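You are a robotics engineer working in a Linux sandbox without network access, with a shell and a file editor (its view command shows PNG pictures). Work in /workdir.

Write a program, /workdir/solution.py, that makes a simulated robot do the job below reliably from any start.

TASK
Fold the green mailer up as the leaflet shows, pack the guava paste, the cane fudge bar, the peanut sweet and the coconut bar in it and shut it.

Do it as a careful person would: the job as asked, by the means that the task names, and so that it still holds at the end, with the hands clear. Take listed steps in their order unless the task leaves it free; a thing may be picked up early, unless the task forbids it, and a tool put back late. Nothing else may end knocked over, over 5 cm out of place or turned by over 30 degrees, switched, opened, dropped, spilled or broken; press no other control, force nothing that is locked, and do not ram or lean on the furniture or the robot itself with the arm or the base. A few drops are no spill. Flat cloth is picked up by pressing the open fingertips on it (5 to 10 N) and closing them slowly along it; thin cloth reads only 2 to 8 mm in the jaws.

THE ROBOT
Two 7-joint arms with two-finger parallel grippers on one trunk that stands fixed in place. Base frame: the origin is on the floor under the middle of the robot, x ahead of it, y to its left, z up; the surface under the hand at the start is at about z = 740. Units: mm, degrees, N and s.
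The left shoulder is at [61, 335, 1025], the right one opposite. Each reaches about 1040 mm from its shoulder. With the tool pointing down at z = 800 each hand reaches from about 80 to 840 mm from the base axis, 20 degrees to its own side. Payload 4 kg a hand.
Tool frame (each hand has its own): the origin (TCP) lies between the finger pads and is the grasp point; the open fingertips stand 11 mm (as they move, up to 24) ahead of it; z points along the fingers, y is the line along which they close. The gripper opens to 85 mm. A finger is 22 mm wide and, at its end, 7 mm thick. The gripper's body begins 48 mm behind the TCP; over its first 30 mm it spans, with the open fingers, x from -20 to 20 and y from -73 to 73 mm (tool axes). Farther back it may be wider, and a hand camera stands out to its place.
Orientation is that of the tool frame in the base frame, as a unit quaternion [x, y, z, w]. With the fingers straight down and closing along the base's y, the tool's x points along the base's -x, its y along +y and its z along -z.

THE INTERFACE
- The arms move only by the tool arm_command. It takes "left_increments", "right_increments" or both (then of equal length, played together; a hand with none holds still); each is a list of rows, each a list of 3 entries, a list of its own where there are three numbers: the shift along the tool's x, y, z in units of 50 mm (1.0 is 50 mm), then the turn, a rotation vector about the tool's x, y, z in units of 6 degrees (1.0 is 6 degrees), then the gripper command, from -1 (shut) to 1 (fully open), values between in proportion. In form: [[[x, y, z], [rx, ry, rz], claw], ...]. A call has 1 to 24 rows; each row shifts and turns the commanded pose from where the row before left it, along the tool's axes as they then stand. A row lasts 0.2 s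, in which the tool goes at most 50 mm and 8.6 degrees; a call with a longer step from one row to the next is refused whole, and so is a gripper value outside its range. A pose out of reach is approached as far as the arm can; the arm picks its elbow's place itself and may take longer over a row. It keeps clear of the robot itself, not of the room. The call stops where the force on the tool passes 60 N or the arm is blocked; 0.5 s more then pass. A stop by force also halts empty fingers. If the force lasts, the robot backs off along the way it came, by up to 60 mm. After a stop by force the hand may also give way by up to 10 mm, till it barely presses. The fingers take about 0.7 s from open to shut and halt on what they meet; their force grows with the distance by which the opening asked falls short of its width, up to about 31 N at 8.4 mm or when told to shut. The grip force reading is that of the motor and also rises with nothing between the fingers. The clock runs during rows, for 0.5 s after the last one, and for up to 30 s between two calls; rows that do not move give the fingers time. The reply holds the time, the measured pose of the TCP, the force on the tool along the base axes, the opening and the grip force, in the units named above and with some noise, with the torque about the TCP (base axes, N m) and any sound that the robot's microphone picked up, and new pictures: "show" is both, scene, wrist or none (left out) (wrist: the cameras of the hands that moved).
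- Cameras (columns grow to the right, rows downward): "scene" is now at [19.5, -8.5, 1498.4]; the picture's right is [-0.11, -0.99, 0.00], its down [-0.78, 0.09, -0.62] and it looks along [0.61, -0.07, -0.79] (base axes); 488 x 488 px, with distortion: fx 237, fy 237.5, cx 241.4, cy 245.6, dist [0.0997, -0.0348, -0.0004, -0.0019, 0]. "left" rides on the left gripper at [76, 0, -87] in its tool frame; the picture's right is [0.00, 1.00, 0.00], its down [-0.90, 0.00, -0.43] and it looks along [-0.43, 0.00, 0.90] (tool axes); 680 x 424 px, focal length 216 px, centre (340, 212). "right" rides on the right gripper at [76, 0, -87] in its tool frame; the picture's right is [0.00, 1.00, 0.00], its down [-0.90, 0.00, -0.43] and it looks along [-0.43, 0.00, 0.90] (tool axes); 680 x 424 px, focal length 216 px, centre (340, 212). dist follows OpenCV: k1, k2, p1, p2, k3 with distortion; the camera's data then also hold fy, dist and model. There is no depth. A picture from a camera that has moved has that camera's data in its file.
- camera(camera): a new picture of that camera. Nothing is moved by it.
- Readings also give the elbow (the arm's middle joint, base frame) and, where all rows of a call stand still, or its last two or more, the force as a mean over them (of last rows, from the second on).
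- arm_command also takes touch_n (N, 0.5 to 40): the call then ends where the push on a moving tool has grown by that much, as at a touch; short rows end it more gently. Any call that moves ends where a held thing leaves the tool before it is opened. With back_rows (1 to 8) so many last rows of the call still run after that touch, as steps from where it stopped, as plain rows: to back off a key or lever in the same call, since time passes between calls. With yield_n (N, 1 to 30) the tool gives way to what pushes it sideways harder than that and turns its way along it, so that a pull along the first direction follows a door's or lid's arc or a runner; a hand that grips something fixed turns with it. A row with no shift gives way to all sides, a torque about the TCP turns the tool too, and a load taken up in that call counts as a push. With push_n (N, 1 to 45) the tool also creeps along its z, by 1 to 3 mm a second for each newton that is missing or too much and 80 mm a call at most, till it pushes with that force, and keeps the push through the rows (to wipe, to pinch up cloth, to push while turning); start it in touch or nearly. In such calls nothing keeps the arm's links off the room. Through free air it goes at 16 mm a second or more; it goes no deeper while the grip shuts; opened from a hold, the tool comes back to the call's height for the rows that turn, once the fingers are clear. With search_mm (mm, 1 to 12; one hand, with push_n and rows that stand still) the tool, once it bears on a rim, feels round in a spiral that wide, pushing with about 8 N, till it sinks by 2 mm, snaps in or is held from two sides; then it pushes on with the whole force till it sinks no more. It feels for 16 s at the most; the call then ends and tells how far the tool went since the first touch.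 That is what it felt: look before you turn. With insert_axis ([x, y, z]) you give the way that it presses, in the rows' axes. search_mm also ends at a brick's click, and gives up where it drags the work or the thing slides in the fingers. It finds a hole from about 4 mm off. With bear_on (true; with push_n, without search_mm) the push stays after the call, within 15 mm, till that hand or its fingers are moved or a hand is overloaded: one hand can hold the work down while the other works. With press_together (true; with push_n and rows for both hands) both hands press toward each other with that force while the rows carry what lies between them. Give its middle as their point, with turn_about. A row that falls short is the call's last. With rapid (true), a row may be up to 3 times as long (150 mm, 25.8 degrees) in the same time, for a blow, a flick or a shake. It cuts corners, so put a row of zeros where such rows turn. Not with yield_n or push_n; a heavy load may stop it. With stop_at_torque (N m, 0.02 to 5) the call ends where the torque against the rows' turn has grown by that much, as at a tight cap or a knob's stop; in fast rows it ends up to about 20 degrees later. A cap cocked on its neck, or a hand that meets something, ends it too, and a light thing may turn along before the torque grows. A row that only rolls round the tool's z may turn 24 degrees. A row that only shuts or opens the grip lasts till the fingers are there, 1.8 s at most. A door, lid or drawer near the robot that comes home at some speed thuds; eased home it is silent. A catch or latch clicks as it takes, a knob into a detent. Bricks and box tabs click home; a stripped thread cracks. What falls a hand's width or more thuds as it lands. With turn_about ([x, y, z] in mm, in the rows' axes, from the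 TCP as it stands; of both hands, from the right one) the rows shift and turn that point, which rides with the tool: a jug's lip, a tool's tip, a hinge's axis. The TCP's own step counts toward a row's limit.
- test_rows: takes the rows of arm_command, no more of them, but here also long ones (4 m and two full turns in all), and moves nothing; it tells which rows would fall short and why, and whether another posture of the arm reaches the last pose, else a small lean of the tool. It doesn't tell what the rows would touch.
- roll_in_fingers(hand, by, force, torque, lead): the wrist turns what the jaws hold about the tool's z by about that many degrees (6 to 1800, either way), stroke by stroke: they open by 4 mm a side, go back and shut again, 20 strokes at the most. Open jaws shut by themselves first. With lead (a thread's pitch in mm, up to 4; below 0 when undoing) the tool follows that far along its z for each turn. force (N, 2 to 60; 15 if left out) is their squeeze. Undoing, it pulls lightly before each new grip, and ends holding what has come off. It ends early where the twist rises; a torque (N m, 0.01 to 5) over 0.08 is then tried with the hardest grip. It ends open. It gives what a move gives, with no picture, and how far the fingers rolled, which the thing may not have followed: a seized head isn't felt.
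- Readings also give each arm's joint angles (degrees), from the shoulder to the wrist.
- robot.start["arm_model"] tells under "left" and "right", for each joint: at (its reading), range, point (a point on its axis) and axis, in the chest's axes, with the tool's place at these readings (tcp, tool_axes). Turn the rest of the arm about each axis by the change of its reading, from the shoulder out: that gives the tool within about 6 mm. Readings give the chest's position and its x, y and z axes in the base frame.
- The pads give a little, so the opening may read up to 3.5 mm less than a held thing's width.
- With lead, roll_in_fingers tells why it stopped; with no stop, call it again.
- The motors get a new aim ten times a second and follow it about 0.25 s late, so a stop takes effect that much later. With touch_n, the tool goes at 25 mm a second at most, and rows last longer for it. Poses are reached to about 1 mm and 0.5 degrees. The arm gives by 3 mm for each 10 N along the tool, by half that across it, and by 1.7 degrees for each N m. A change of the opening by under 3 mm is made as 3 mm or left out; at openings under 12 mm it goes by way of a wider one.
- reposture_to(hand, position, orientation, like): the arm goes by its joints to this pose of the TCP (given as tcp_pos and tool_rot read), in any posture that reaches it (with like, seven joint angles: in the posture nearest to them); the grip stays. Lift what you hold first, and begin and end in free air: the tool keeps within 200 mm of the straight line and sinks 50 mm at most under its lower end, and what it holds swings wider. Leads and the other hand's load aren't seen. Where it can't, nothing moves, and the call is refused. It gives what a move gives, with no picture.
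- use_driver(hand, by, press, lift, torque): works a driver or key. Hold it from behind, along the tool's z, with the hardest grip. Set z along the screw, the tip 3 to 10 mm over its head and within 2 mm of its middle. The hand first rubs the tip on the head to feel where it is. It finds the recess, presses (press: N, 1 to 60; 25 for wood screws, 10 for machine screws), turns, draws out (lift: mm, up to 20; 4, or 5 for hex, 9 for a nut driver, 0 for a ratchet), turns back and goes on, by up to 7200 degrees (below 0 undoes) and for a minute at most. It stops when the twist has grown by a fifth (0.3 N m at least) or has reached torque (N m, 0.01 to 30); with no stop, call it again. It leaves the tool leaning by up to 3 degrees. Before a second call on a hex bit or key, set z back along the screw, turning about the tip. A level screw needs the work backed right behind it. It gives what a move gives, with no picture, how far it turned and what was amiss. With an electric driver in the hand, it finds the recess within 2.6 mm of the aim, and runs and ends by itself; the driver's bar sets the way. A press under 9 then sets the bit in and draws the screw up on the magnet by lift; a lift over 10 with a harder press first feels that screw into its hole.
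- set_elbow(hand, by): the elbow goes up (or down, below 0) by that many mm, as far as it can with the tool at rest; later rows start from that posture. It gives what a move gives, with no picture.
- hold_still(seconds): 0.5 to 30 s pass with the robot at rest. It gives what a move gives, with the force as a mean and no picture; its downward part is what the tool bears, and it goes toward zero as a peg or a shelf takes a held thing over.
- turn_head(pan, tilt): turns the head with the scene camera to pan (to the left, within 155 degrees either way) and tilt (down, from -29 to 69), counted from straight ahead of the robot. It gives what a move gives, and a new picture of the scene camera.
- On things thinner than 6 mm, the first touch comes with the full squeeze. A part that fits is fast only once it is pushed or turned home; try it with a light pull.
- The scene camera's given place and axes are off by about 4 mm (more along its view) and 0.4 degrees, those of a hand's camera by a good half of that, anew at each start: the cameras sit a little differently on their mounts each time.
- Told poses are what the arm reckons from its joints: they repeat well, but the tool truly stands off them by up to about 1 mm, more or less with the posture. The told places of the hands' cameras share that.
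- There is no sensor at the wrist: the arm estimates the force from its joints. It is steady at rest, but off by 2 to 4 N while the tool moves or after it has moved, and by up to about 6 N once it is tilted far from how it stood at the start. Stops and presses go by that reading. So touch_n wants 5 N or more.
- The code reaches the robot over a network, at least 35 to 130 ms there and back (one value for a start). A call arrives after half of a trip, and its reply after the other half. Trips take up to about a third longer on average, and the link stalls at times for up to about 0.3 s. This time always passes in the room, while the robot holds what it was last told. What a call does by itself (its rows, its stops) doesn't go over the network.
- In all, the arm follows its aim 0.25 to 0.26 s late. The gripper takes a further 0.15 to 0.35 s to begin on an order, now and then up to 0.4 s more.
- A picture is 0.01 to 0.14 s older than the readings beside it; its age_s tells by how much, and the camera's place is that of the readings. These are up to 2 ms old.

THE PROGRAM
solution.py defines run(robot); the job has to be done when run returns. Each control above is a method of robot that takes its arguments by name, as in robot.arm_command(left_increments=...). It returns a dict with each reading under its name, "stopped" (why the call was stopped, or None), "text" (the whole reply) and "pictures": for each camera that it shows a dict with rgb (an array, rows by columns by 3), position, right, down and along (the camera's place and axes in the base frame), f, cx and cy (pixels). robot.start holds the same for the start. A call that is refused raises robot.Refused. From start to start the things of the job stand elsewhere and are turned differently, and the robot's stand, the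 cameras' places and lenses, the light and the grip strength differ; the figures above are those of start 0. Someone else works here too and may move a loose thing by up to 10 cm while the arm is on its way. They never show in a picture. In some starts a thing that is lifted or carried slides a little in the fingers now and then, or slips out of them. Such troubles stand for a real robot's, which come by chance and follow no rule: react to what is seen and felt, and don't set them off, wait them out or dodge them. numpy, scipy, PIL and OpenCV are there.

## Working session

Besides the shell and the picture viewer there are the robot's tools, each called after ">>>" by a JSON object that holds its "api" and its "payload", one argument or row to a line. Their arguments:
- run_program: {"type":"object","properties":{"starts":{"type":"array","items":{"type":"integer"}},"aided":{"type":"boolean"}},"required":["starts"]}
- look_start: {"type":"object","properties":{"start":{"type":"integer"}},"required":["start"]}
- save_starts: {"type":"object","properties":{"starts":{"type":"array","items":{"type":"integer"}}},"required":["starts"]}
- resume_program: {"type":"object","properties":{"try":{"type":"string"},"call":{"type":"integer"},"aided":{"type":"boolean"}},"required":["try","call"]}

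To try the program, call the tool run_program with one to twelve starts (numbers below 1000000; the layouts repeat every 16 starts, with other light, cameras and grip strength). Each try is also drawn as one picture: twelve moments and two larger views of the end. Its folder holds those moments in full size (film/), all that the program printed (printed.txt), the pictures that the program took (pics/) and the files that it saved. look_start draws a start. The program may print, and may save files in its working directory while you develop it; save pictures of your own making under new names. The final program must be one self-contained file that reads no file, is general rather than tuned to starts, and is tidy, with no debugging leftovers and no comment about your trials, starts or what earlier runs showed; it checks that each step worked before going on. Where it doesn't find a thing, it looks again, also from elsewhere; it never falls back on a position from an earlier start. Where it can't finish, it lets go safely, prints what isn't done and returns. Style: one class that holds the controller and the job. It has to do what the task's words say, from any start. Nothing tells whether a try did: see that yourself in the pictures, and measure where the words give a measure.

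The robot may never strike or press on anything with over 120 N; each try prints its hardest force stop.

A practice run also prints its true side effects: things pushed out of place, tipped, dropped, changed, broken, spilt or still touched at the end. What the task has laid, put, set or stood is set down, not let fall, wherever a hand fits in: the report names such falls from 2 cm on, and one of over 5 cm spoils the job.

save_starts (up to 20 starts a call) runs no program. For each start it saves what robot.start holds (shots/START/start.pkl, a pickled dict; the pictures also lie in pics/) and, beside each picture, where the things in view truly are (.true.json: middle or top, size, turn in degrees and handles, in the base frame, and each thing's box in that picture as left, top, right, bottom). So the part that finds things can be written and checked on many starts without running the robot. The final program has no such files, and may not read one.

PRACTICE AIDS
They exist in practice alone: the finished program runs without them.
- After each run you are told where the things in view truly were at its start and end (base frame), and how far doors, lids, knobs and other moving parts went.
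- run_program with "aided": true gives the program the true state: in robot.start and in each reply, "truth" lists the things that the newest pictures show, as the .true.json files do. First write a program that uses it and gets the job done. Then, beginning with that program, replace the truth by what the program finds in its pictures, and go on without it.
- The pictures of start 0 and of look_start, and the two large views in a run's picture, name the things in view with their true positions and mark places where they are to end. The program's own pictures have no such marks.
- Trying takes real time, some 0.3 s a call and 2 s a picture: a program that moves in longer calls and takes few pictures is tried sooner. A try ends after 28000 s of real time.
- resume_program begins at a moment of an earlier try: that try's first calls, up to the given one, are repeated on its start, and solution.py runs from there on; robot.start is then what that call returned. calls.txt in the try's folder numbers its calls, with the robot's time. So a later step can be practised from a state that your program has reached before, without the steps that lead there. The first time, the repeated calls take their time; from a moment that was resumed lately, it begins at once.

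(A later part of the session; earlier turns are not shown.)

View /workdir/tmp/a.png

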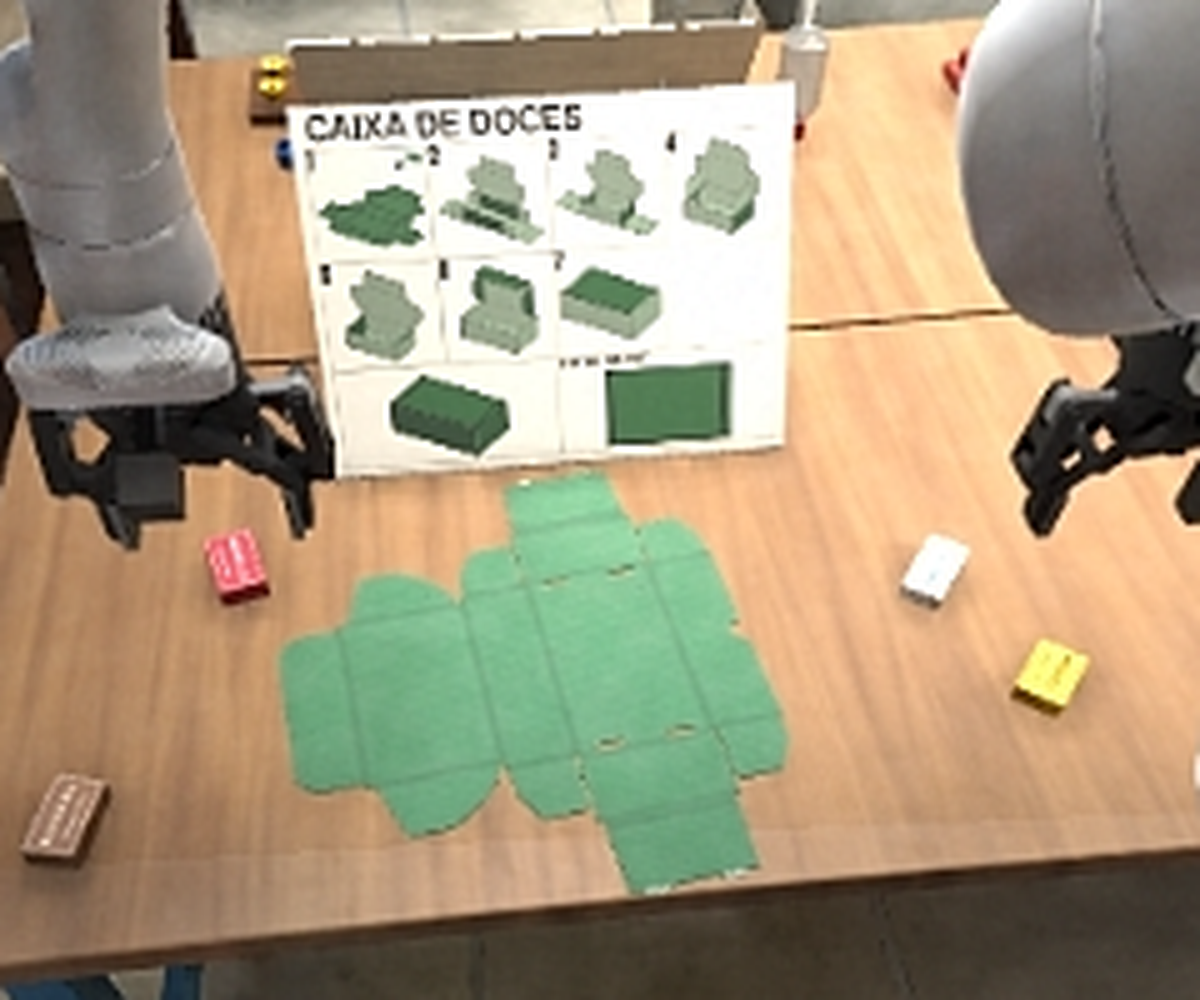

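View /workdir/tmp/b.png

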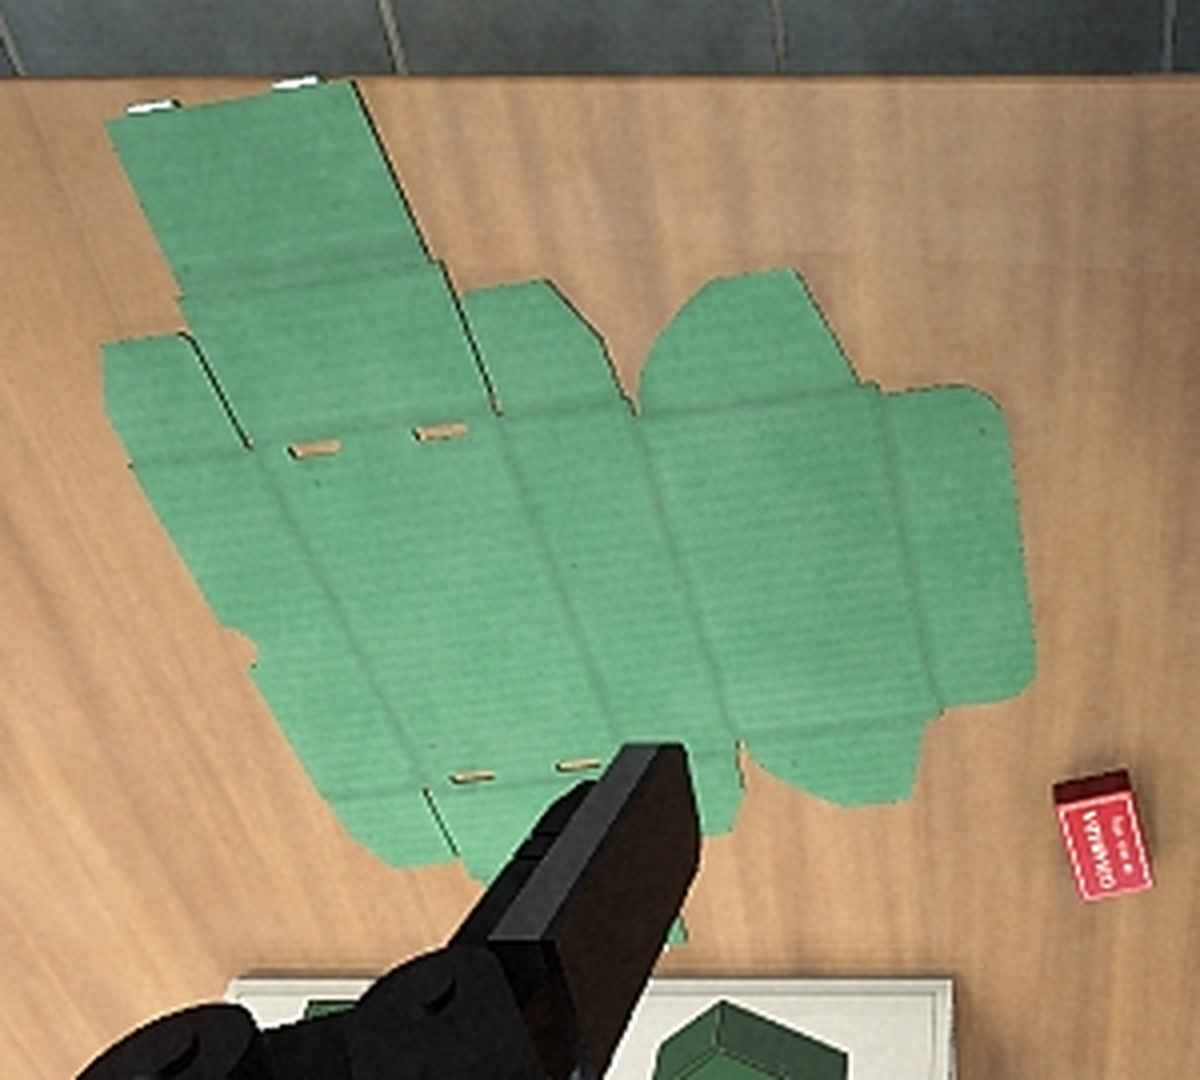

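View /workdir/tmp/all.png

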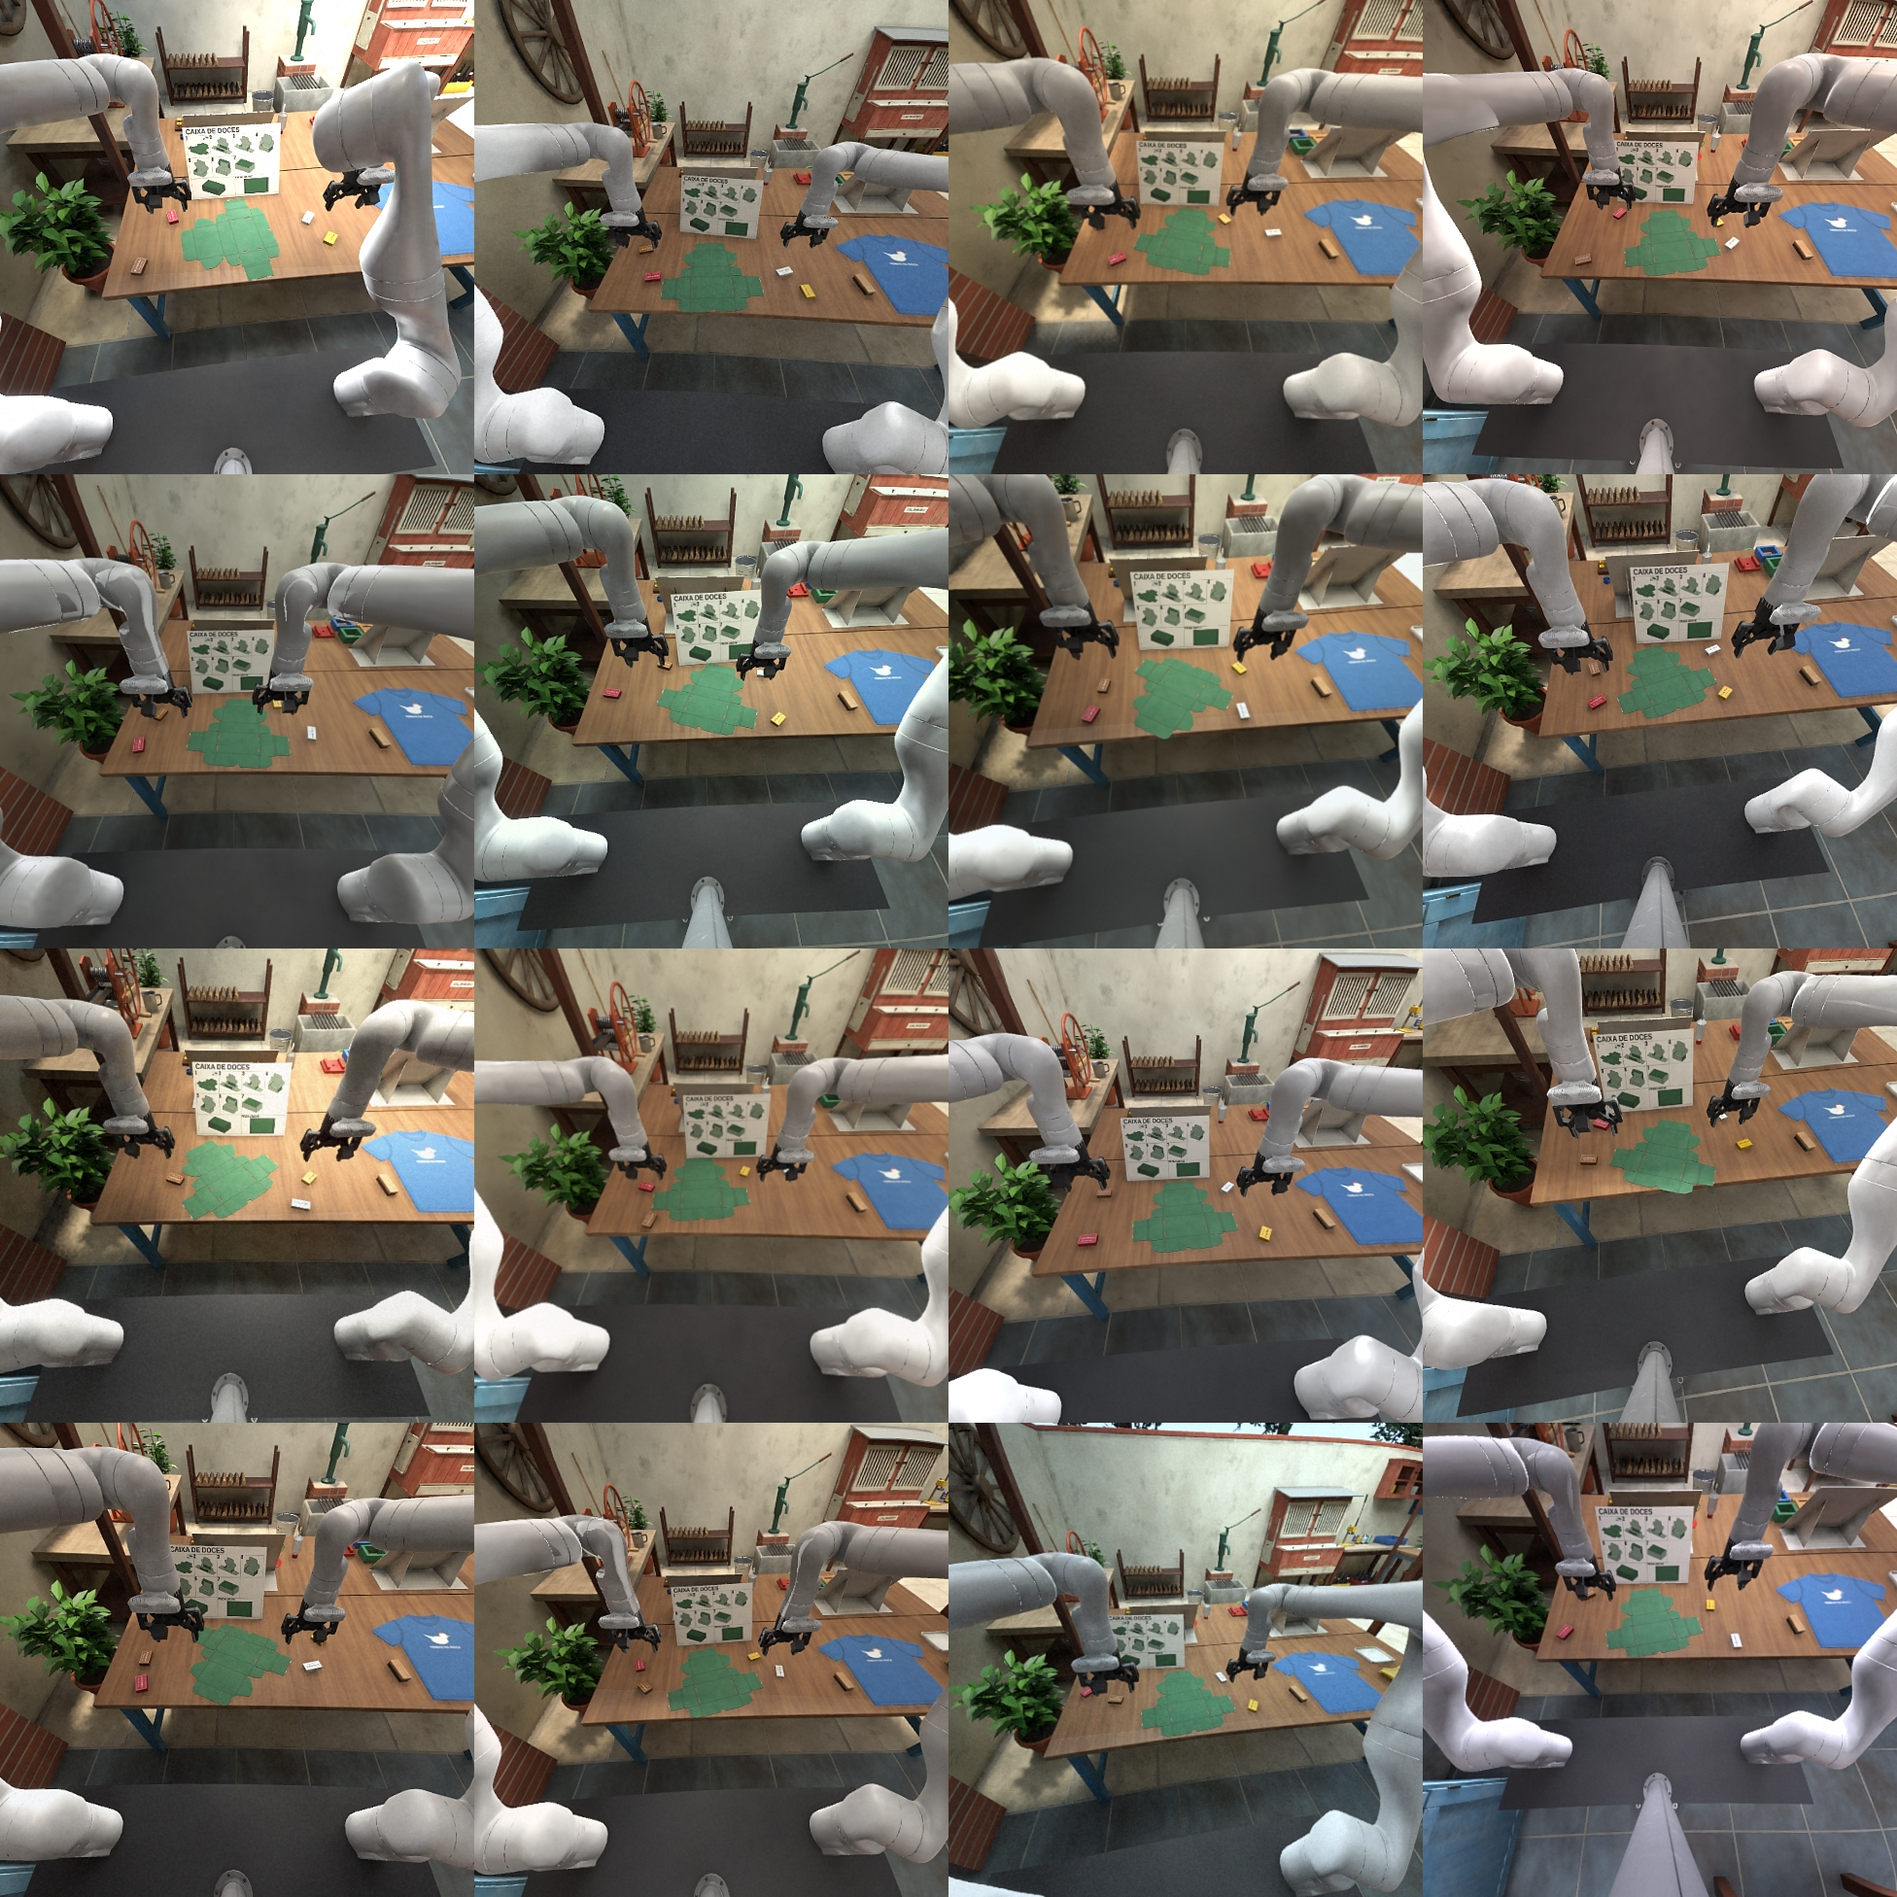

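```bash
cd /workdir; cat > tmp/tab.py <<'E'
import json,pickle,numpy as np
for i in range(16):
    T={}
    for c in ['scene','left','right']:
        for t in json.load(open(f'shots/{i}/pics/000_{c}.true.json'))['things']:
            T[t['name']]=t
    d=pickle.load(open(f'shots/{i}/start.pkl','rb'))
    m=T['green mailer']
    print(i,m['centre'],m['size'],m['yaw'],'L',d['left_tcp_pos'],'R',d['right_tcp_pos'],d['chest position'],d['head pan, tilt'])
    print('    ',[(n[:5],T[n]['centre'],T[n]['size'],T[n]['yaw']) for n in ['guava paste','cane fudge bar','peanut sweet','coconut bar'] if n in T])
    print('    ',d['left_joint angles'],d['right_joint angles'], d['pictures']['left']['f'],d['pictures']['scene']['f'])
    if i in(1,6):
        c=np.array(m['centre']);a=np.radians(m['yaw']);R=np.array([[np.cos(a),np.sin(a),0],[-np.sin(a),np.cos(a),0],[0,0,1]])
        for n,t in T.items():
            if 'pivot' in t: print('        ',n,np.round(R@(t['centre']-c)),np.round(R@(t['pivot']-c)),np.round(R@t['axis'],1),[np.round(R@(h-c)) for h in t.get('handles',[])],t['now'],t['shut_open'])
            else: print('        ',n,t)
E
python3 tmp/tab.py
```

```text
0 [631.0, -127.0, 741.0] [186.0, 108.0, 3.0] 7.0 L [528.2, 128.4, 1018.6] R [511.8, -405.9, 987.9] [-0.3, -0.1, 1024.6] [-6.4, 51.9]
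     [('guava', [753.0, 183.0, 750.0], [66.0, 40.0, 20.0], -165.0), ('cane ', [512.0, 288.0, 750.0], [64.0, 38.0, 20.0], -14.0), ('peanu', [563.0, -464.0, 749.0], [58.0, 38.0, 18.0], 140.0), ('cocon', [684.0, -409.0, 749.0], [68.0, 34.0, 18.0], 142.0)]
     [6.9, 31.7, -28.7, 72.6, 14.8, 79.4, 145.3] [32.8, 37.1, 72.8, 89.9, -35.9, 79.8, -136.7] 215.5 237.0
1 [523.0, 14.0, 741.0] [186.0, 108.0, 3.0] -86.0 L [484.1, 247.0, 1035.3] R [570.2, -301.5, 972.1] [0.1, 0.0, 1024.8] [2.1, 44.2]
     [('guava', [560.0, 278.0, 750.0], [66.0, 40.0, 20.0], 100.0), ('cane ', [724.0, 351.0, 750.0], [64.0, 38.0, 20.0], 107.0), ('peanu', [515.0, -383.0, 749.0], [58.0, 38.0, 18.0], 11.0), ('cocon', [612.0, -312.0, 749.0], [68.0, 34.0, 18.0], -70.0)]
     [-13.4, 21.4, -35.1, 86.2, 12.6, 76.3, 157.2] [-28.3, 44.8, -62.9, 77.4, 39.5, 80.9, 146.7] 215.5 211.3
         green mailer {'name': 'green mailer', 'centre': [523.0, 14.0, 741.0], 'size': [186.0, 108.0, 3.0], 'yaw': -86.0, 'tilt': 0, 'foot_top_z': [740.0, 743.0], 'box': [491, 79, 662, 175]}
         guava paste {'name': 'guava paste', 'centre': [560.0, 278.0, 750.0], 'size': [66.0, 40.0, 20.0], 'yaw': 100.0, 'tilt': 0, 'foot_top_z': [740.0, 760.0]}
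         green mailer inside {'name': 'green mailer inside', 'top': [527.0, 14.0, 743.0], 'size': [142.0, 81.0], 'yaw': -86.0}
         cane fudge bar {'name': 'cane fudge bar', 'centre': [724.0, 351.0, 750.0], 'size': [64.0, 38.0, 20.0], 'yaw': 107.0, 'tilt': 0, 'foot_top_z': [740.0, 760.0]}
         peanut sweet {'name': 'peanut sweet', 'centre': [515.0, -383.0, 749.0], 'size': [58.0, 38.0, 18.0], 'yaw': 11.0, 'tilt': 0, 'foot_top_z': [740.0, 758.0], 'box': [258, 99, 300, 151]}
         coconut bar {'name': 'coconut bar', 'centre': [612.0, -312.0, 749.0], 'size': [68.0, 34.0, 18.0], 'yaw': -70.0, 'tilt': 0, 'foot_top_z': [740.0, 758.0], 'box': [310, 175, 359, 211]}
         green mailer right inner wall [187.   1.   0.] [158.   1.   0.] [ 0. -1.  0.] [array([208.,   2.,   0.])] 0.0 [90.0, 0.0]
         green mailer right wall top [155.   1.   0.] [151.   0.   0.] [ 0. -1.  0.] [] 0.0 [90.0, 0.0]
         green mailer left inner wall [-187.   -1.    0.] [-158.   -1.    0.] [-0.  1.  0.] [array([-208.,   -2.,    0.])] 0.0 [90.0, 0.0]
         green mailer right outer wall [122.   0.   0.] [93.  0.  0.] [ 0. -1.  0.] [] -0.0 [90.0, 0.0]
         green mailer left wall top [-154.   -1.    0.] [-151.   -0.    0.] [-0.  1.  0.] [] 0.0 [90.0, 0.0]
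         green mailer right back ear [113.  82.   0.] [89. 84.  0.] [ 0. -1.  0.] [array([132.,  78.,   0.])] 0.0 [90.0, 0.0]
         green mailer left outer wall [-122.   -0.    0.] [-93.  -0.   0.] [-0.  1.  0.] [] -0.0 [90.0, 0.0]
         green mailer left front ear [-113.  -82.    0.] [-89. -84.   0.] [-0.  1.  0.] [array([-132.,  -79.,    0.])] -0.0 [90.0, 0.0]
         green mailer right front ear [115. -81.   0.] [ 90. -84.   0.] [ 0. -1.  0.] [array([133., -77.,   0.])] -0.0 [90.0, 0.0]
         green mailer left back ear [-114.   81.    0.] [-90.  84.   0.] [-0.  1.  0.] [array([-132.,   77.,    0.])] 0.0 [90.0, 0.0]
2 [568.0, 10.0, 741.0] [186.0, 108.0, 3.0] -103.0 L [418.5, 190.4, 1067.7] R [504.4, -204.6, 1034.7] [0.0, -0.1, 1024.9] [0.0, 51.2]
     [('guava', [513.0, 286.0, 750.0], [66.0, 40.0, 20.0], 119.0), ('cane ', [716.0, 413.0, 750.0], [64.0, 38.0, 20.0], -156.0), ('peanu', [746.0, -202.0, 749.0], [58.0, 38.0, 18.0], -146.0), ('cocon', [655.0, -416.0, 749.0], [68.0, 34.0, 18.0], -84.0)]
     [-25.9, 21.8, -66.7, 89.3, 20.1, 82.2, 137.9] [-17.1, 31.2, -55.2, 80.2, 25.5, 81.5, 142.0] 215.5 211.7
3 [543.0, -52.0, 741.0] [186.0, 108.0, 3.0] -80.0 L [519.7, 158.0, 1033.7] R [415.1, -197.9, 1075.2] [-0.1, 0.1, 1024.8] [1.9, 51.4]
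     [('guava', [770.0, 221.0, 750.0], [66.0, 40.0, 20.0], -34.0), ('cane ', [482.0, 336.0, 750.0], [64.0, 38.0, 20.0], -71.0), ('peanu', [728.0, -284.0, 749.0], [58.0, 38.0, 18.0], -154.0), ('cocon', [591.0, -328.0, 749.0], [68.0, 34.0, 18.0], -46.0)]
     [-0.2, 29.8, -35.3, 74.5, 16.9, 80.8, 145.9] [-29.6, 22.3, -71.3, 89.1, 21.2, 83.8, 137.3] 215.5 205.1
4 [541.0, -27.0, 741.0] [186.0, 108.0, 3.0] -94.0 L [423.3, 178.7, 1061.7] R [440.4, -131.3, 1054.7] [-0.1, 0.0, 1024.8] [-0.4, 47.7]
     [('guava', [527.0, 384.0, 750.0], [66.0, 40.0, 20.0], -169.0), ('cane ', [697.0, 335.0, 750.0], [64.0, 38.0, 20.0], 157.0), ('peanu', [769.0, -223.0, 749.0], [58.0, 38.0, 18.0], -179.0), ('cocon', [585.0, -348.0, 749.0], [68.0, 34.0, 18.0], 168.0)]
     [2.4, 13.6, -25.6, 89.5, 6.0, 78.3, 151.4] [1.2, 20.8, -37.9, 83.9, 12.8, 79.6, 140.5] 215.5 218.6
5 [559.0, -18.0, 741.0] [186.0, 108.0, 3.0] -108.0 L [518.0, 164.8, 1040.1] R [510.7, -186.1, 976.9] [0.2, 0.1, 1024.7] [-2.2, 55.8]
     [('guava', [643.0, 394.0, 750.0], [66.0, 40.0, 20.0], -101.0), ('cane ', [817.0, 178.0, 750.0], [64.0, 38.0, 20.0], -113.0), ('peanu', [481.0, -312.0, 749.0], [58.0, 38.0, 18.0], -47.0), ('cocon', [742.0, -303.0, 749.0], [68.0, 34.0, 18.0], 82.0)]
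     [-1.8, 29.3, -36.5, 74.5, 17.1, 81.5, 146.3] [-10.6, 32.9, -46.3, 85.4, 24.4, 72.0, 141.4] 215.5 218.3
6 [649.0, -67.0, 741.0] [186.0, 108.0, 3.0] 57.0 L [510.8, 184.8, 1046.9] R [476.9, -260.4, 1033.7] [0.2, 0.0, 1024.8] [-5.7, 57.4]
     [('guava', [517.0, 295.0, 750.0], [66.0, 40.0, 20.0], 157.0), ('cane ', [653.0, 260.0, 750.0], [64.0, 38.0, 20.0], 170.0), ('peanu', [700.0, -321.0, 749.0], [58.0, 38.0, 18.0], -152.0), ('cocon', [478.0, -285.0, 749.0], [68.0, 34.0, 18.0], 4.0)]
     [-10.0, 29.9, -47.1, 76.1, 21.5, 83.1, 144.2] [-35.5, 36.8, -78.8, 87.6, 36.2, 85.3, 136.0] 215.5 232.1
         green mailer {'name': 'green mailer', 'centre': [649.0, -67.0, 741.0], 'size': [186.0, 108.0, 3.0], 'yaw': 57.0, 'tilt': 0, 'foot_top_z': [740.0, 743.0], 'box': [381, 196, 482, 266]}
         guava paste {'name': 'guava paste', 'centre': [517.0, 295.0, 750.0], 'size': [66.0, 40.0, 20.0], 'yaw': 157.0, 'tilt': 0, 'foot_top_z': [740.0, 760.0], 'box': [617, 157, 679, 199]}
         green mailer inside {'name': 'green mailer inside', 'top': [646.0, -64.0, 743.0], 'size': [142.0, 81.0], 'yaw': 57.0}
         cane fudge bar {'name': 'cane fudge bar', 'centre': [653.0, 260.0, 750.0], 'size': [64.0, 38.0, 20.0], 'yaw': 170.0, 'tilt': 0, 'foot_top_z': [740.0, 760.0], 'box': [568, 226, 613, 258]}
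         peanut sweet {'name': 'peanut sweet', 'centre': [700.0, -321.0, 749.0], 'size': [58.0, 38.0, 18.0], 'yaw': -152.0, 'tilt': 0, 'foot_top_z': [740.0, 758.0], 'box': [297, 246, 326, 276]}
         coconut bar {'name': 'coconut bar', 'centre': [478.0, -285.0, 749.0], 'size': [68.0, 34.0, 18.0], 'yaw': 4.0, 'tilt': 0, 'foot_top_z': [740.0, 758.0], 'box': [312, 136, 336, 179]}
         green mailer left inner wall [-186.   -0.    0.] [-158.    0.    0.] [-0.  1.  0.] [array([-207.,    0.,    0.])] 0.0 [90.0, 0.0]
         green mailer left wall top [-155.   -0.    0.] [-151.   -0.    0.] [-0.  1.  0.] [] 0.0 [90.0, 0.0]
         green mailer right lid wing [103. 166.   0.] [ 82. 163.   0.] [ 0. -1.  0.] [array([123., 176.,   0.])] 0.0 [90.0, 0.0]
         green mailer left outer wall [-122.    1.    0.] [-93.   0.   0.] [-0.  1.  0.] [] -0.0 [90.0, 0.0]
         green mailer left back ear [-114.   81.    0.] [-89.  84.   0.] [-0.  1.  0.] [array([-132.,   78.,    0.])] 0.0 [90.0, 0.0]
         green mailer tuck flap [  0. 242.   0.] [ -0. 217.   0.] [1. 0. 0.] [array([  0., 260.,   0.])] -0.0 [90.0, 0.0]
         green mailer lid [  0. 165.   0.] [ -0. 112.   0.] [1. 0. 0.] [] -0.0 [90.0, 0.0]
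         green mailer left front ear [-113.  -82.    0.] [-89. -83.   0.] [-0.  1.  0.] [array([-131.,  -78.,    0.])] -0.0 [90.0, 0.0]
         green mailer right back ear [114.  82.   0.] [90. 84.  0.] [ 0. -1.  0.] [array([132.,  78.,   0.])] 0.0 [90.0, 0.0]
         green mailer left lid wing [-103.  166.    0.] [-82. 163.   0.] [-0.  1.  0.] [array([-123.,  177.,    0.])] 0.0 [90.0, 0.0]
7 [572.0, -114.0, 741.0] [186.0, 108.0, 3.0] -75.0 L [439.7, 134.1, 1043.4] R [435.8, -324.5, 1057.4] [-0.1, -0.0, 1024.7] [-6.4, 58.8]
     [('guava', [535.0, 185.0, 750.0], [66.0, 40.0, 20.0], -59.0), ('cane ', [714.0, 202.0, 750.0], [64.0, 38.0, 20.0], 14.0), ('peanu', [520.0, -349.0, 749.0], [58.0, 38.0, 18.0], -44.0), ('cocon', [773.0, -356.0, 749.0], [68.0, 34.0, 18.0], -69.0)]
     [6.1, 19.4, -29.5, 86.1, 9.6, 76.9, 143.7] [-52.6, 37.0, -92.5, 92.3, 36.9, 89.7, 139.2] 215.5 220.7
8 [578.0, -11.0, 741.0] [186.0, 108.0, 3.0] -53.0 L [493.2, 228.3, 1001.7] R [472.7, -268.6, 1011.3] [0.0, -0.1, 1024.7] [-1.1, 54.6]
     [('guava', [803.0, 299.0, 750.0], [66.0, 40.0, 20.0], -64.0), ('cane ', [596.0, 225.0, 750.0], [64.0, 38.0, 20.0], 68.0), ('peanu', [599.0, -327.0, 749.0], [58.0, 38.0, 18.0], 136.0), ('cocon', [471.0, -269.0, 749.0], [68.0, 34.0, 18.0], -103.0)]
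     [-11.1, 25.0, -35.9, 88.1, 15.1, 71.8, 152.9] [-37.7, 39.6, -81.4, 91.6, 39.4, 83.3, 133.3] 215.5 233.4
9 [582.0, 45.0, 741.0] [186.0, 108.0, 3.0] -85.0 L [497.4, 219.7, 978.9] R [495.9, -221.4, 977.0] [0.1, -0.0, 1024.7] [1.0, 50.0]
     [('guava', [639.0, 301.0, 750.0], [66.0, 40.0, 20.0], -105.0), ('cane ', [461.0, 252.0, 750.0], [64.0, 38.0, 20.0], 164.0), ('peanu', [744.0, -169.0, 749.0], [58.0, 38.0, 18.0], -25.0), ('cocon', [766.0, -373.0, 749.0], [68.0, 34.0, 18.0], 6.0)]
     [-26.2, 41.5, -72.4, 89.2, 40.1, 79.0, 130.0] [-21.1, 33.6, -56.7, 89.8, 29.0, 72.6, 139.9] 215.5 211.3
10 [569.0, -45.0, 741.0] [186.0, 108.0, 3.0] -87.0 L [487.5, 239.3, 1071.0] R [476.2, -261.8, 1027.2] [-0.2, -0.0, 1024.7] [-3.8, 44.6]
     [('guava', [524.0, 336.0, 750.0], [66.0, 40.0, 20.0], -89.0), ('cane ', [772.0, 323.0, 750.0], [64.0, 38.0, 20.0], -90.0), ('peanu', [505.0, -361.0, 749.0], [58.0, 38.0, 18.0], 149.0), ('cocon', [772.0, -266.0, 749.0], [68.0, 34.0, 18.0], 136.0)]
     [-20.2, 24.4, -49.7, 79.7, 18.5, 84.3, 151.2] [-36.0, 37.6, -79.4, 88.6, 37.0, 84.7, 135.2] 215.5 224.1
11 [570.0, -106.0, 741.0] [186.0, 108.0, 3.0] -111.0 L [451.1, 89.3, 1072.2] R [545.0, -310.1, 977.1] [0.0, -0.1, 1024.9] [-7.2, 58.0]
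     [('guava', [833.0, 140.0, 750.0], [66.0, 40.0, 20.0], -118.0), ('cane ', [632.0, 192.0, 750.0], [64.0, 38.0, 20.0], -99.0), ('peanu', [635.0, -471.0, 749.0], [58.0, 38.0, 18.0], -76.0), ('cocon', [829.0, -419.0, 749.0], [68.0, 34.0, 18.0], 19.0)]
     [16.9, 22.1, -22.5, 75.8, 8.3, 83.6, 141.3] [-31.0, 40.0, -60.6, 82.7, 35.1, 77.4, 148.9] 215.5 232.0
12 [676.0, -17.0, 741.0] [186.0, 108.0, 3.0] 64.0 L [434.8, 150.8, 1063.7] R [503.7, -204.1, 983.3] [0.1, 0.0, 1024.8] [0.7, 52.1]
     [('guava', [493.0, 349.0, 750.0], [66.0, 40.0, 20.0], -164.0), ('cane ', [612.0, 362.0, 750.0], [64.0, 38.0, 20.0], -180.0), ('peanu', [726.0, -359.0, 749.0], [58.0, 38.0, 18.0], -144.0), ('cocon', [580.0, -304.0, 749.0], [68.0, 34.0, 18.0], 105.0)]
     [0.1, 18.0, -34.9, 85.2, 10.3, 80.1, 144.5] [-14.8, 32.0, -49.3, 86.9, 24.9, 72.6, 142.2] 215.5 238.1
13 [543.0, -45.0, 741.0] [186.0, 108.0, 3.0] -76.0 L [502.2, 208.1, 1051.0] R [485.2, -245.3, 1036.5] [0.0, -0.1, 1024.9] [-1.8, 47.6]
     [('guava', [697.0, 325.0, 750.0], [66.0, 40.0, 20.0], 16.0), ('cane ', [565.0, 278.0, 750.0], [64.0, 38.0, 20.0], 42.0), ('peanu', [735.0, -254.0, 749.0], [58.0, 38.0, 18.0], 109.0), ('cocon', [631.0, -357.0, 749.0], [68.0, 34.0, 18.0], 172.0)]
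     [-7.0, 24.5, -34.7, 78.9, 13.8, 80.8, 152.5] [-30.2, 33.2, -69.9, 85.3, 31.3, 83.1, 139.7] 215.5 204.6
14 [588.0, -120.0, 741.0] [186.0, 108.0, 3.0] -85.0 L [441.1, 128.2, 1081.2] R [536.4, -320.8, 977.5] [0.1, -0.0, 1024.9] [-7.5, 40.1]
     [('guava', [763.0, 356.0, 750.0], [66.0, 40.0, 20.0], 135.0), ('cane ', [690.0, 219.0, 750.0], [64.0, 38.0, 20.0], 77.0), ('peanu', [570.0, -425.0, 749.0], [58.0, 38.0, 18.0], -34.0), ('cocon', [772.0, -330.0, 749.0], [68.0, 34.0, 18.0], -166.0)]
     [11.9, 18.1, -22.5, 79.8, 6.8, 83.5, 145.9] [-31.4, 37.1, -56.5, 84.3, 31.4, 75.3, 152.4] 215.5 202.9
15 [541.0, 6.0, 741.0] [186.0, 108.0, 3.0] -79.0 L [506.1, 196.0, 989.7] R [497.3, -219.0, 1037.4] [0.0, -0.1, 1024.8] [-0.6, 62.8]
     [('guava', [537.0, 399.0, 750.0], [66.0, 40.0, 20.0], -30.0), ('cane ', [763.0, 331.0, 750.0], [64.0, 38.0, 20.0], 125.0), ('peanu', [688.0, -266.0, 749.0], [58.0, 38.0, 18.0], -7.0), ('cocon', [482.0, -349.0, 749.0], [68.0, 34.0, 18.0], 2.0)]
     [-8.2, 29.2, -39.1, 85.4, 18.8, 72.1, 146.9] [-22.7, 32.5, -62.6, 81.8, 28.7, 82.8, 140.3] 215.5 203.2
```

```bash
cd /workdir; mkdir -p dev; cat > dev/lib.py <<'E'
import numpy as np, cv2, time, json, pickle
from scipy.spatial.transform import Rotation as Rot, Slerp
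from PIL import Image

def unit(v):
    v=np.asarray(v,float); return v/np.linalg.norm(v)
def frame(z,y):
    z=unit(z); y=np.asarray(y,float); y=unit(y-z*(y@z)); return np.column_stack([np.cross(y,z),y,z])
def rot(axis,deg): return Rot.from_rotvec(unit(axis)*np.radians(deg)).as_matrix()
def down(yaw): return rot([0,0,1],yaw)@np.diag([-1.,1,-1])

class Bot:
    def __init__(s,robot):
        s.r=robot; s.last=robot.start; s.grip={h:s.last[h+'_gripper_width'] for h in('left','right')}; s.n=0
    def pose(s,h):
        return np.array(s.last[h+'_tcp_pos'],float),Rot.from_quat(s.last[h+'_tool_rot']).as_matrix()
    def rows(s,h,way,step=45,turn=8,n=None):
        p,R=s.pose(h); g=s.grip[h]; out=[]
        for w in way:
            q,Q,G=(list(w)+[None,None])[:3]
            q=p if q is None else np.asarray(q,float); Q=R if Q is None else Q; G=g if G is None else G
            rv=Rot.from_matrix(R.T@Q).as_rotvec()
            k=max(1,int(np.ceil(max(np.linalg.norm(q-p)/step,np.degrees(np.linalg.norm(rv))/turn)))) if n is None else n
            for i in range(k):
                Ri=R@Rot.from_rotvec(rv*i/k).as_matrix()
                out.append([(Ri.T@(q-p)/k/50).tolist(),(np.degrees(rv)/k/6).tolist(),float(np.clip(G/42.5-1,-1,1))])
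            p,R,g=q,Q,G
        s.grip[h]=g
        return out
    def go(s,left=None,right=None,step=45,turn=8,n=None,hold=0,show=None,tag='',**kw):
        R={}
        if left: R['left']=s.rows('left',left,step,turn,n)
        if right: R['right']=s.rows('right',right,step,turn,n)
        m=max(len(v) for v in R.values())+hold
        for h,v in R.items():
            while len(v)<m: v.append([[0,0,0],[0,0,0],v[-1][2]])
        for i in range(0,m,24):
            a={h+'_increments':v[i:i+24] for h,v in R.items()}
            if show and i+24>=m: a['show']=show
            s.last=s.r.arm_command(**a,**kw)
            if s.last['stopped']: break
        s.log(tag,R.keys())
        return s.last
    def mv(s,h,*way,**kw): return s.go(**{h:list(way)},**kw)
    def log(s,tag,hs=('left','right')):
        L=s.last
        print(f"[{tag}] t={L['time_s']} stop={L['stopped']}",*[f"| {h[0]} p={L[h+'_tcp_pos']} F={L[h+'_force']} w={L[h+'_gripper_width']} gf={L[h+'_gripper_force']}" for h in hs])
        for l in L['text'].split('\n'):
            if 'sound' in l or 'hear' in l: print('    ',l)
    def cam(s,c):
        r=s.r.camera(camera=c); return r
    def truth(s,L=None):
        L=L or s.last
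        T=L.get('truth'); 
        return T
E
cat > dev/e1.py <<'E'
def run(robot):
    b=Bot(robot)
    print(robot.start.keys()); print(robot.start.get('truth'))
    import os; print(os.getcwd(), os.path.exists('/workdir/dev/lib.py'))
    # leaflet
    R=rot([0,1,0],-30)@down(0)
    t=time.time()
    b.go(left=[([760,-30,1000],R,85)],show='wrist',tag='leaf')
    print(time.time()-t)
    print(b.last['text']); print(b.last.keys()); print(b.last.get('truth'))
    b.go(left=[([830,-30,960],R,85)],show='wrist',tag='leaf')
    b.go(left=[([830,-170,960],R,85)],show='wrist',tag='leaf')
    b.go(left=[([830,-170,870],R,85)],show='wrist',tag='leaf')
    b.go(left=[([830,-30,870],R,85)],show='wrist',tag='leaf')
    b.go(left=[([600,0,950],down(0),85)],show='wrist',tag='blank')
    r=b.cam('scene'); print(r['text']); print(r.keys())
    R=rot([0,1,0],25)@down(0)
    b.go(left=[([560,-50,880],R,85)],show='wrist',tag='blank')
E
cat > mk.sh <<'E'
#!/bin/bash
cat "$@" > /workdir/solution.py
E
chmod +x mk.sh; ./mk.sh dev/lib.py dev/e1.py
```

```text
(no output)
```

>>> {"api": "run_program", "payload": {
  "starts": [1],
  "aided": true
}}

```text
start 1: the program ran to its end; ended at 15 s after 8 calls; force stops 0; side effects: none; picture: runs/002_start1/film.png
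truly, at the start (base frame, mm): green mailer middle [523.0, 14.0, 741.0], turned -86.0 degrees; guava paste middle [560.0, 278.0, 750.0], turned 100.0 degrees; green mailer inside top [527.0, 14.0, 743.0], turned -86.0 degrees; cane fudge bar middle [724.0, 351.0, 750.0], turned 107.0 degrees; peanut sweet middle [515.0, -383.0, 749.0], turned 11.0 degrees; coconut bar middle [612.0, -312.0, 749.0], turned -70.0 degrees; green mailer right inner wall middle [537.0, -172.0, 741.0], turned to 0.0 degrees (shut 90.0, open 0.0); green mailer right wall top middle [535.0, -141.0, 741.0], turned to 0.0 degrees (shut 90.0, open 0.0); green mailer left inner wall middle [509.0, 200.0, 741.0], turned to 0.0 degrees (shut 90.0, open 0.0); green mailer right outer wall middle [532.0, -108.0, 741.0], turned to -0.0 degrees (shut 90.0, open 0.0); green mailer left wall top middle [511.0, 168.0, 741.0], turned to 0.0 degrees (shut 90.0, open 0.0); green mailer right back ear middle [613.0, -93.0, 741.0], turned to 0.0 degrees (shut 90.0, open 0.0); green mailer left outer wall middle [514.0, 136.0, 741.0], turned to -0.0 degrees (shut 90.0, open 0.0); green mailer left front ear middle [433.0, 121.0, 741.0], turned to -0.0 degrees (shut 90.0, open 0.0); green mailer right front ear middle [450.0, -106.0, 741.0], turned to -0.0 degrees (shut 90.0, open 0.0); green mailer left back ear middle [596.0, 133.0, 741.0], turned to 0.0 degrees (shut 90.0, open 0.0)
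truly, at the end (base frame, mm): green mailer middle [523.0, 14.0, 741.0], turned -86.0 degrees; guava paste middle [560.0, 278.0, 750.0], turned 100.0 degrees; green mailer inside top [527.0, 14.0, 743.0], turned -86.0 degrees; cane fudge bar middle [724.0, 351.0, 750.0], turned 107.0 degrees; peanut sweet middle [515.0, -383.0, 749.0], turned 11.0 degrees; coconut bar middle [612.0, -312.0, 749.0], turned -70.0 degrees; green mailer right back ear middle [613.0, -93.0, 741.0], turned to 0.0 degrees (shut 90.0, open 0.0); green mailer back wall middle [606.0, 20.0, 741.0], turned to -0.0 degrees (shut 90.0, open 0.0); green mailer right outer wall middle [532.0, -108.0, 741.0], turned to -0.0 degrees (shut 90.0, open 0.0); green mailer right wall top middle [535.0, -141.0, 741.0], turned to 0.0 degrees (shut 90.0, open 0.0); green mailer right lid wing middle [695.0, -77.0, 741.0], turned to 0.0 degrees (shut 90.0, open 0.0); green mailer right front ear middle [450.0, -106.0, 741.0], turned to -0.0 degrees (shut 90.0, open 0.0); green mailer right inner wall middle [537.0, -172.0, 741.0], turned to 0.0 degrees (shut 90.0, open 0.0); green mailer lid middle [687.0, 26.0, 741.0], turned to -0.0 degrees (shut 90.0, open 0.0); green mailer front wall middle [440.0, 8.0, 741.0], turned to 0.0 degrees (shut 90.0, open 0.0); green mailer left back ear middle [596.0, 133.0, 741.0], turned to 0.0 degrees (shut 90.0, open 0.0)
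truly, parts that move: green mailer right inner wall turns from 90 (shut) to 0 (open) degrees: 0 at the start, 0 to 0 on the way, 0 at the end; green mailer right wall top turns from 90 (shut) to 0 (open) degrees: 0 at the start, 0 to 0 on the way, 0 at the end; green mailer left inner wall turns from 90 (shut) to 0 (open) degrees: 0 at the start, 0 to 0 on the way, 0 at the end; green mailer right outer wall turns from 90 (shut) to 0 (open) degrees: -0 at the start, -0 to -0 on the way, -0 at the end; green mailer left wall top turns from 90 (shut) to 0 (open) degrees: 0 at the start, 0 to 0 on the way, 0 at the end; green mailer right back ear turns from 90 (shut) to 0 (open) degrees: 0 at the start, 0 to 0 on the way, 0 at the end; green mailer left outer wall turns from 90 (shut) to 0 (open) degrees: -0 at the start, -0 to -0 on the way, -0 at the end; green mailer left front ear turns from 90 (shut) to 0 (open) degrees: -0 at the start, -0 to -0 on the way, -0 at the end
w': -96.0, 'tilt': 0, 'foot_top_z': [740.0, 1005.0]}, {'name': 'green mailer tuck flap', 'centre': [764.0, 32.0, 741.0], 'handles': [[782.0, 34.0, 741.0]], 'moves': 'turns', 'axis': [0.08, -1.0, 0.0], 'pivot': [739.0, 30.0, 741.0], 'now': -0.0, 'shut_open': [90.0, 0.0]}, {'name': 'green mailer right inner wall', 'centre': [537.0, -172.0, 741.0], 'handles': [[539.0, -193.0, 741.0]], 'moves': 'turns', 'axis': [-1.0, -0.08, 0.0], 'pivot': [535.0, -144.0, 741.0], 'now': 0.0, 'shut_open': [90.0, 0.0]}, {'name': 'green mailer right lid wing', 'centre': [695.0, -77.0, 741.0], 'handles': [[708.0, -95.0, 741.0]], 'moves': 'turns', 'axis': [-1.0, -0.08, 0.0], 'pivot': [692.0, -56.0, 741.0], 'now': 0.0, 'shut_open': [90.0, 0.0]}, {'name': 'green mailer lid', 'centre': [687.0, 26.0, 741.0], 'moves': 'turns', 'axis':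 [0.08, -1.0, 0.0], 'pivot': [635.0, 22.0, 741.0], 'now': -0.0, 'shut_open': [90.0, 0.0]}, {'name': 'green mailer right wall top', 'centre': [535.0, -141.0, 741.0], 'moves': 'turns', 'axis': [-1.0, -0.08, 0.0], 'pivot': [534.0, -137.0, 741.0], 'now': 0.0, 'shut_open': [90.0, 0.0]}, {'name': 'green mailer right outer wall', 'centre': [532.0, -108.0, 741.0], 'moves': 'turns', 'axis': [-1.0, -0.08, 0.0], 'pivot': [530.0, -79.0, 741.0], 'now': -0.0, 'shut_open': [90.0, 0.0]}, {'name': 'green mailer right back ear', 'centre': [613.0, -93.0, 741.0], 'handles': [[610.0, -112.0, 741.0]], 'moves': 'turns', 'axis': [-1.0, -0.08, 0.0], 'pivot': [613.0, -69.0, 741.0], 'now': 0.0, 'shut_open': [90.0, 0.0]}, {'name': 'green mailer back wall', 'centre': [606.0, 20.0, 741.0], 'moves': 'turns', 'axis': [0.08, -1.0, 0.0], 'pivot': [577.0, 18.0, 741.0], 'now': -0.0, 'shut_open': [90.0, 0.0]}, {'name': 'green mailer left lid wing', 'centre': [680.0, 129.0, 741.0], 'handles': [[689.0, 150.0, 741.0]], 'moves': 'turns', 'axis': [1.0, 0.08, 0.0], 'pivot': [679.0, 108.0, 741.0], 'now': 0.0, 'shut_open': [90.0, 0.0]}]
[leaf] t=7.2 stop=None | l p=[827.5, -28.2, 958.9] F=[-1.4, -0.1, 2.1] w=85.2 gf=0.0
[leaf] t=8.7 stop=None | l p=[827.4, -29.2, 957.8] F=[0.7, 0.6, 0.5] w=85.2 gf=0.2
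[leaf] t=10.2 stop=None | l p=[825.6, -37.7, 952.6] F=[1.9, 0.5, -1.9] w=85.2 gf=0.1
[leaf] t=11.4 stop=None | l p=[831.5, -30.8, 872.5] F=[1.0, 1.4, 1.6] w=85.2 gf=0.1
[blank] t=13.2 stop=None | l p=[599.2, -1.5, 950.1] F=[1.1, -0.5, 0.0] w=85.2 gf=0.1
taken
dict_keys(['stopped', 'text', 'taken', 'truth', 'pictures'])
[blank] t=14.7 stop=None | l p=[568.0, -40.2, 894.7] F=[0.7, 1.2, -1.0] w=85.2 gf=0.0
```

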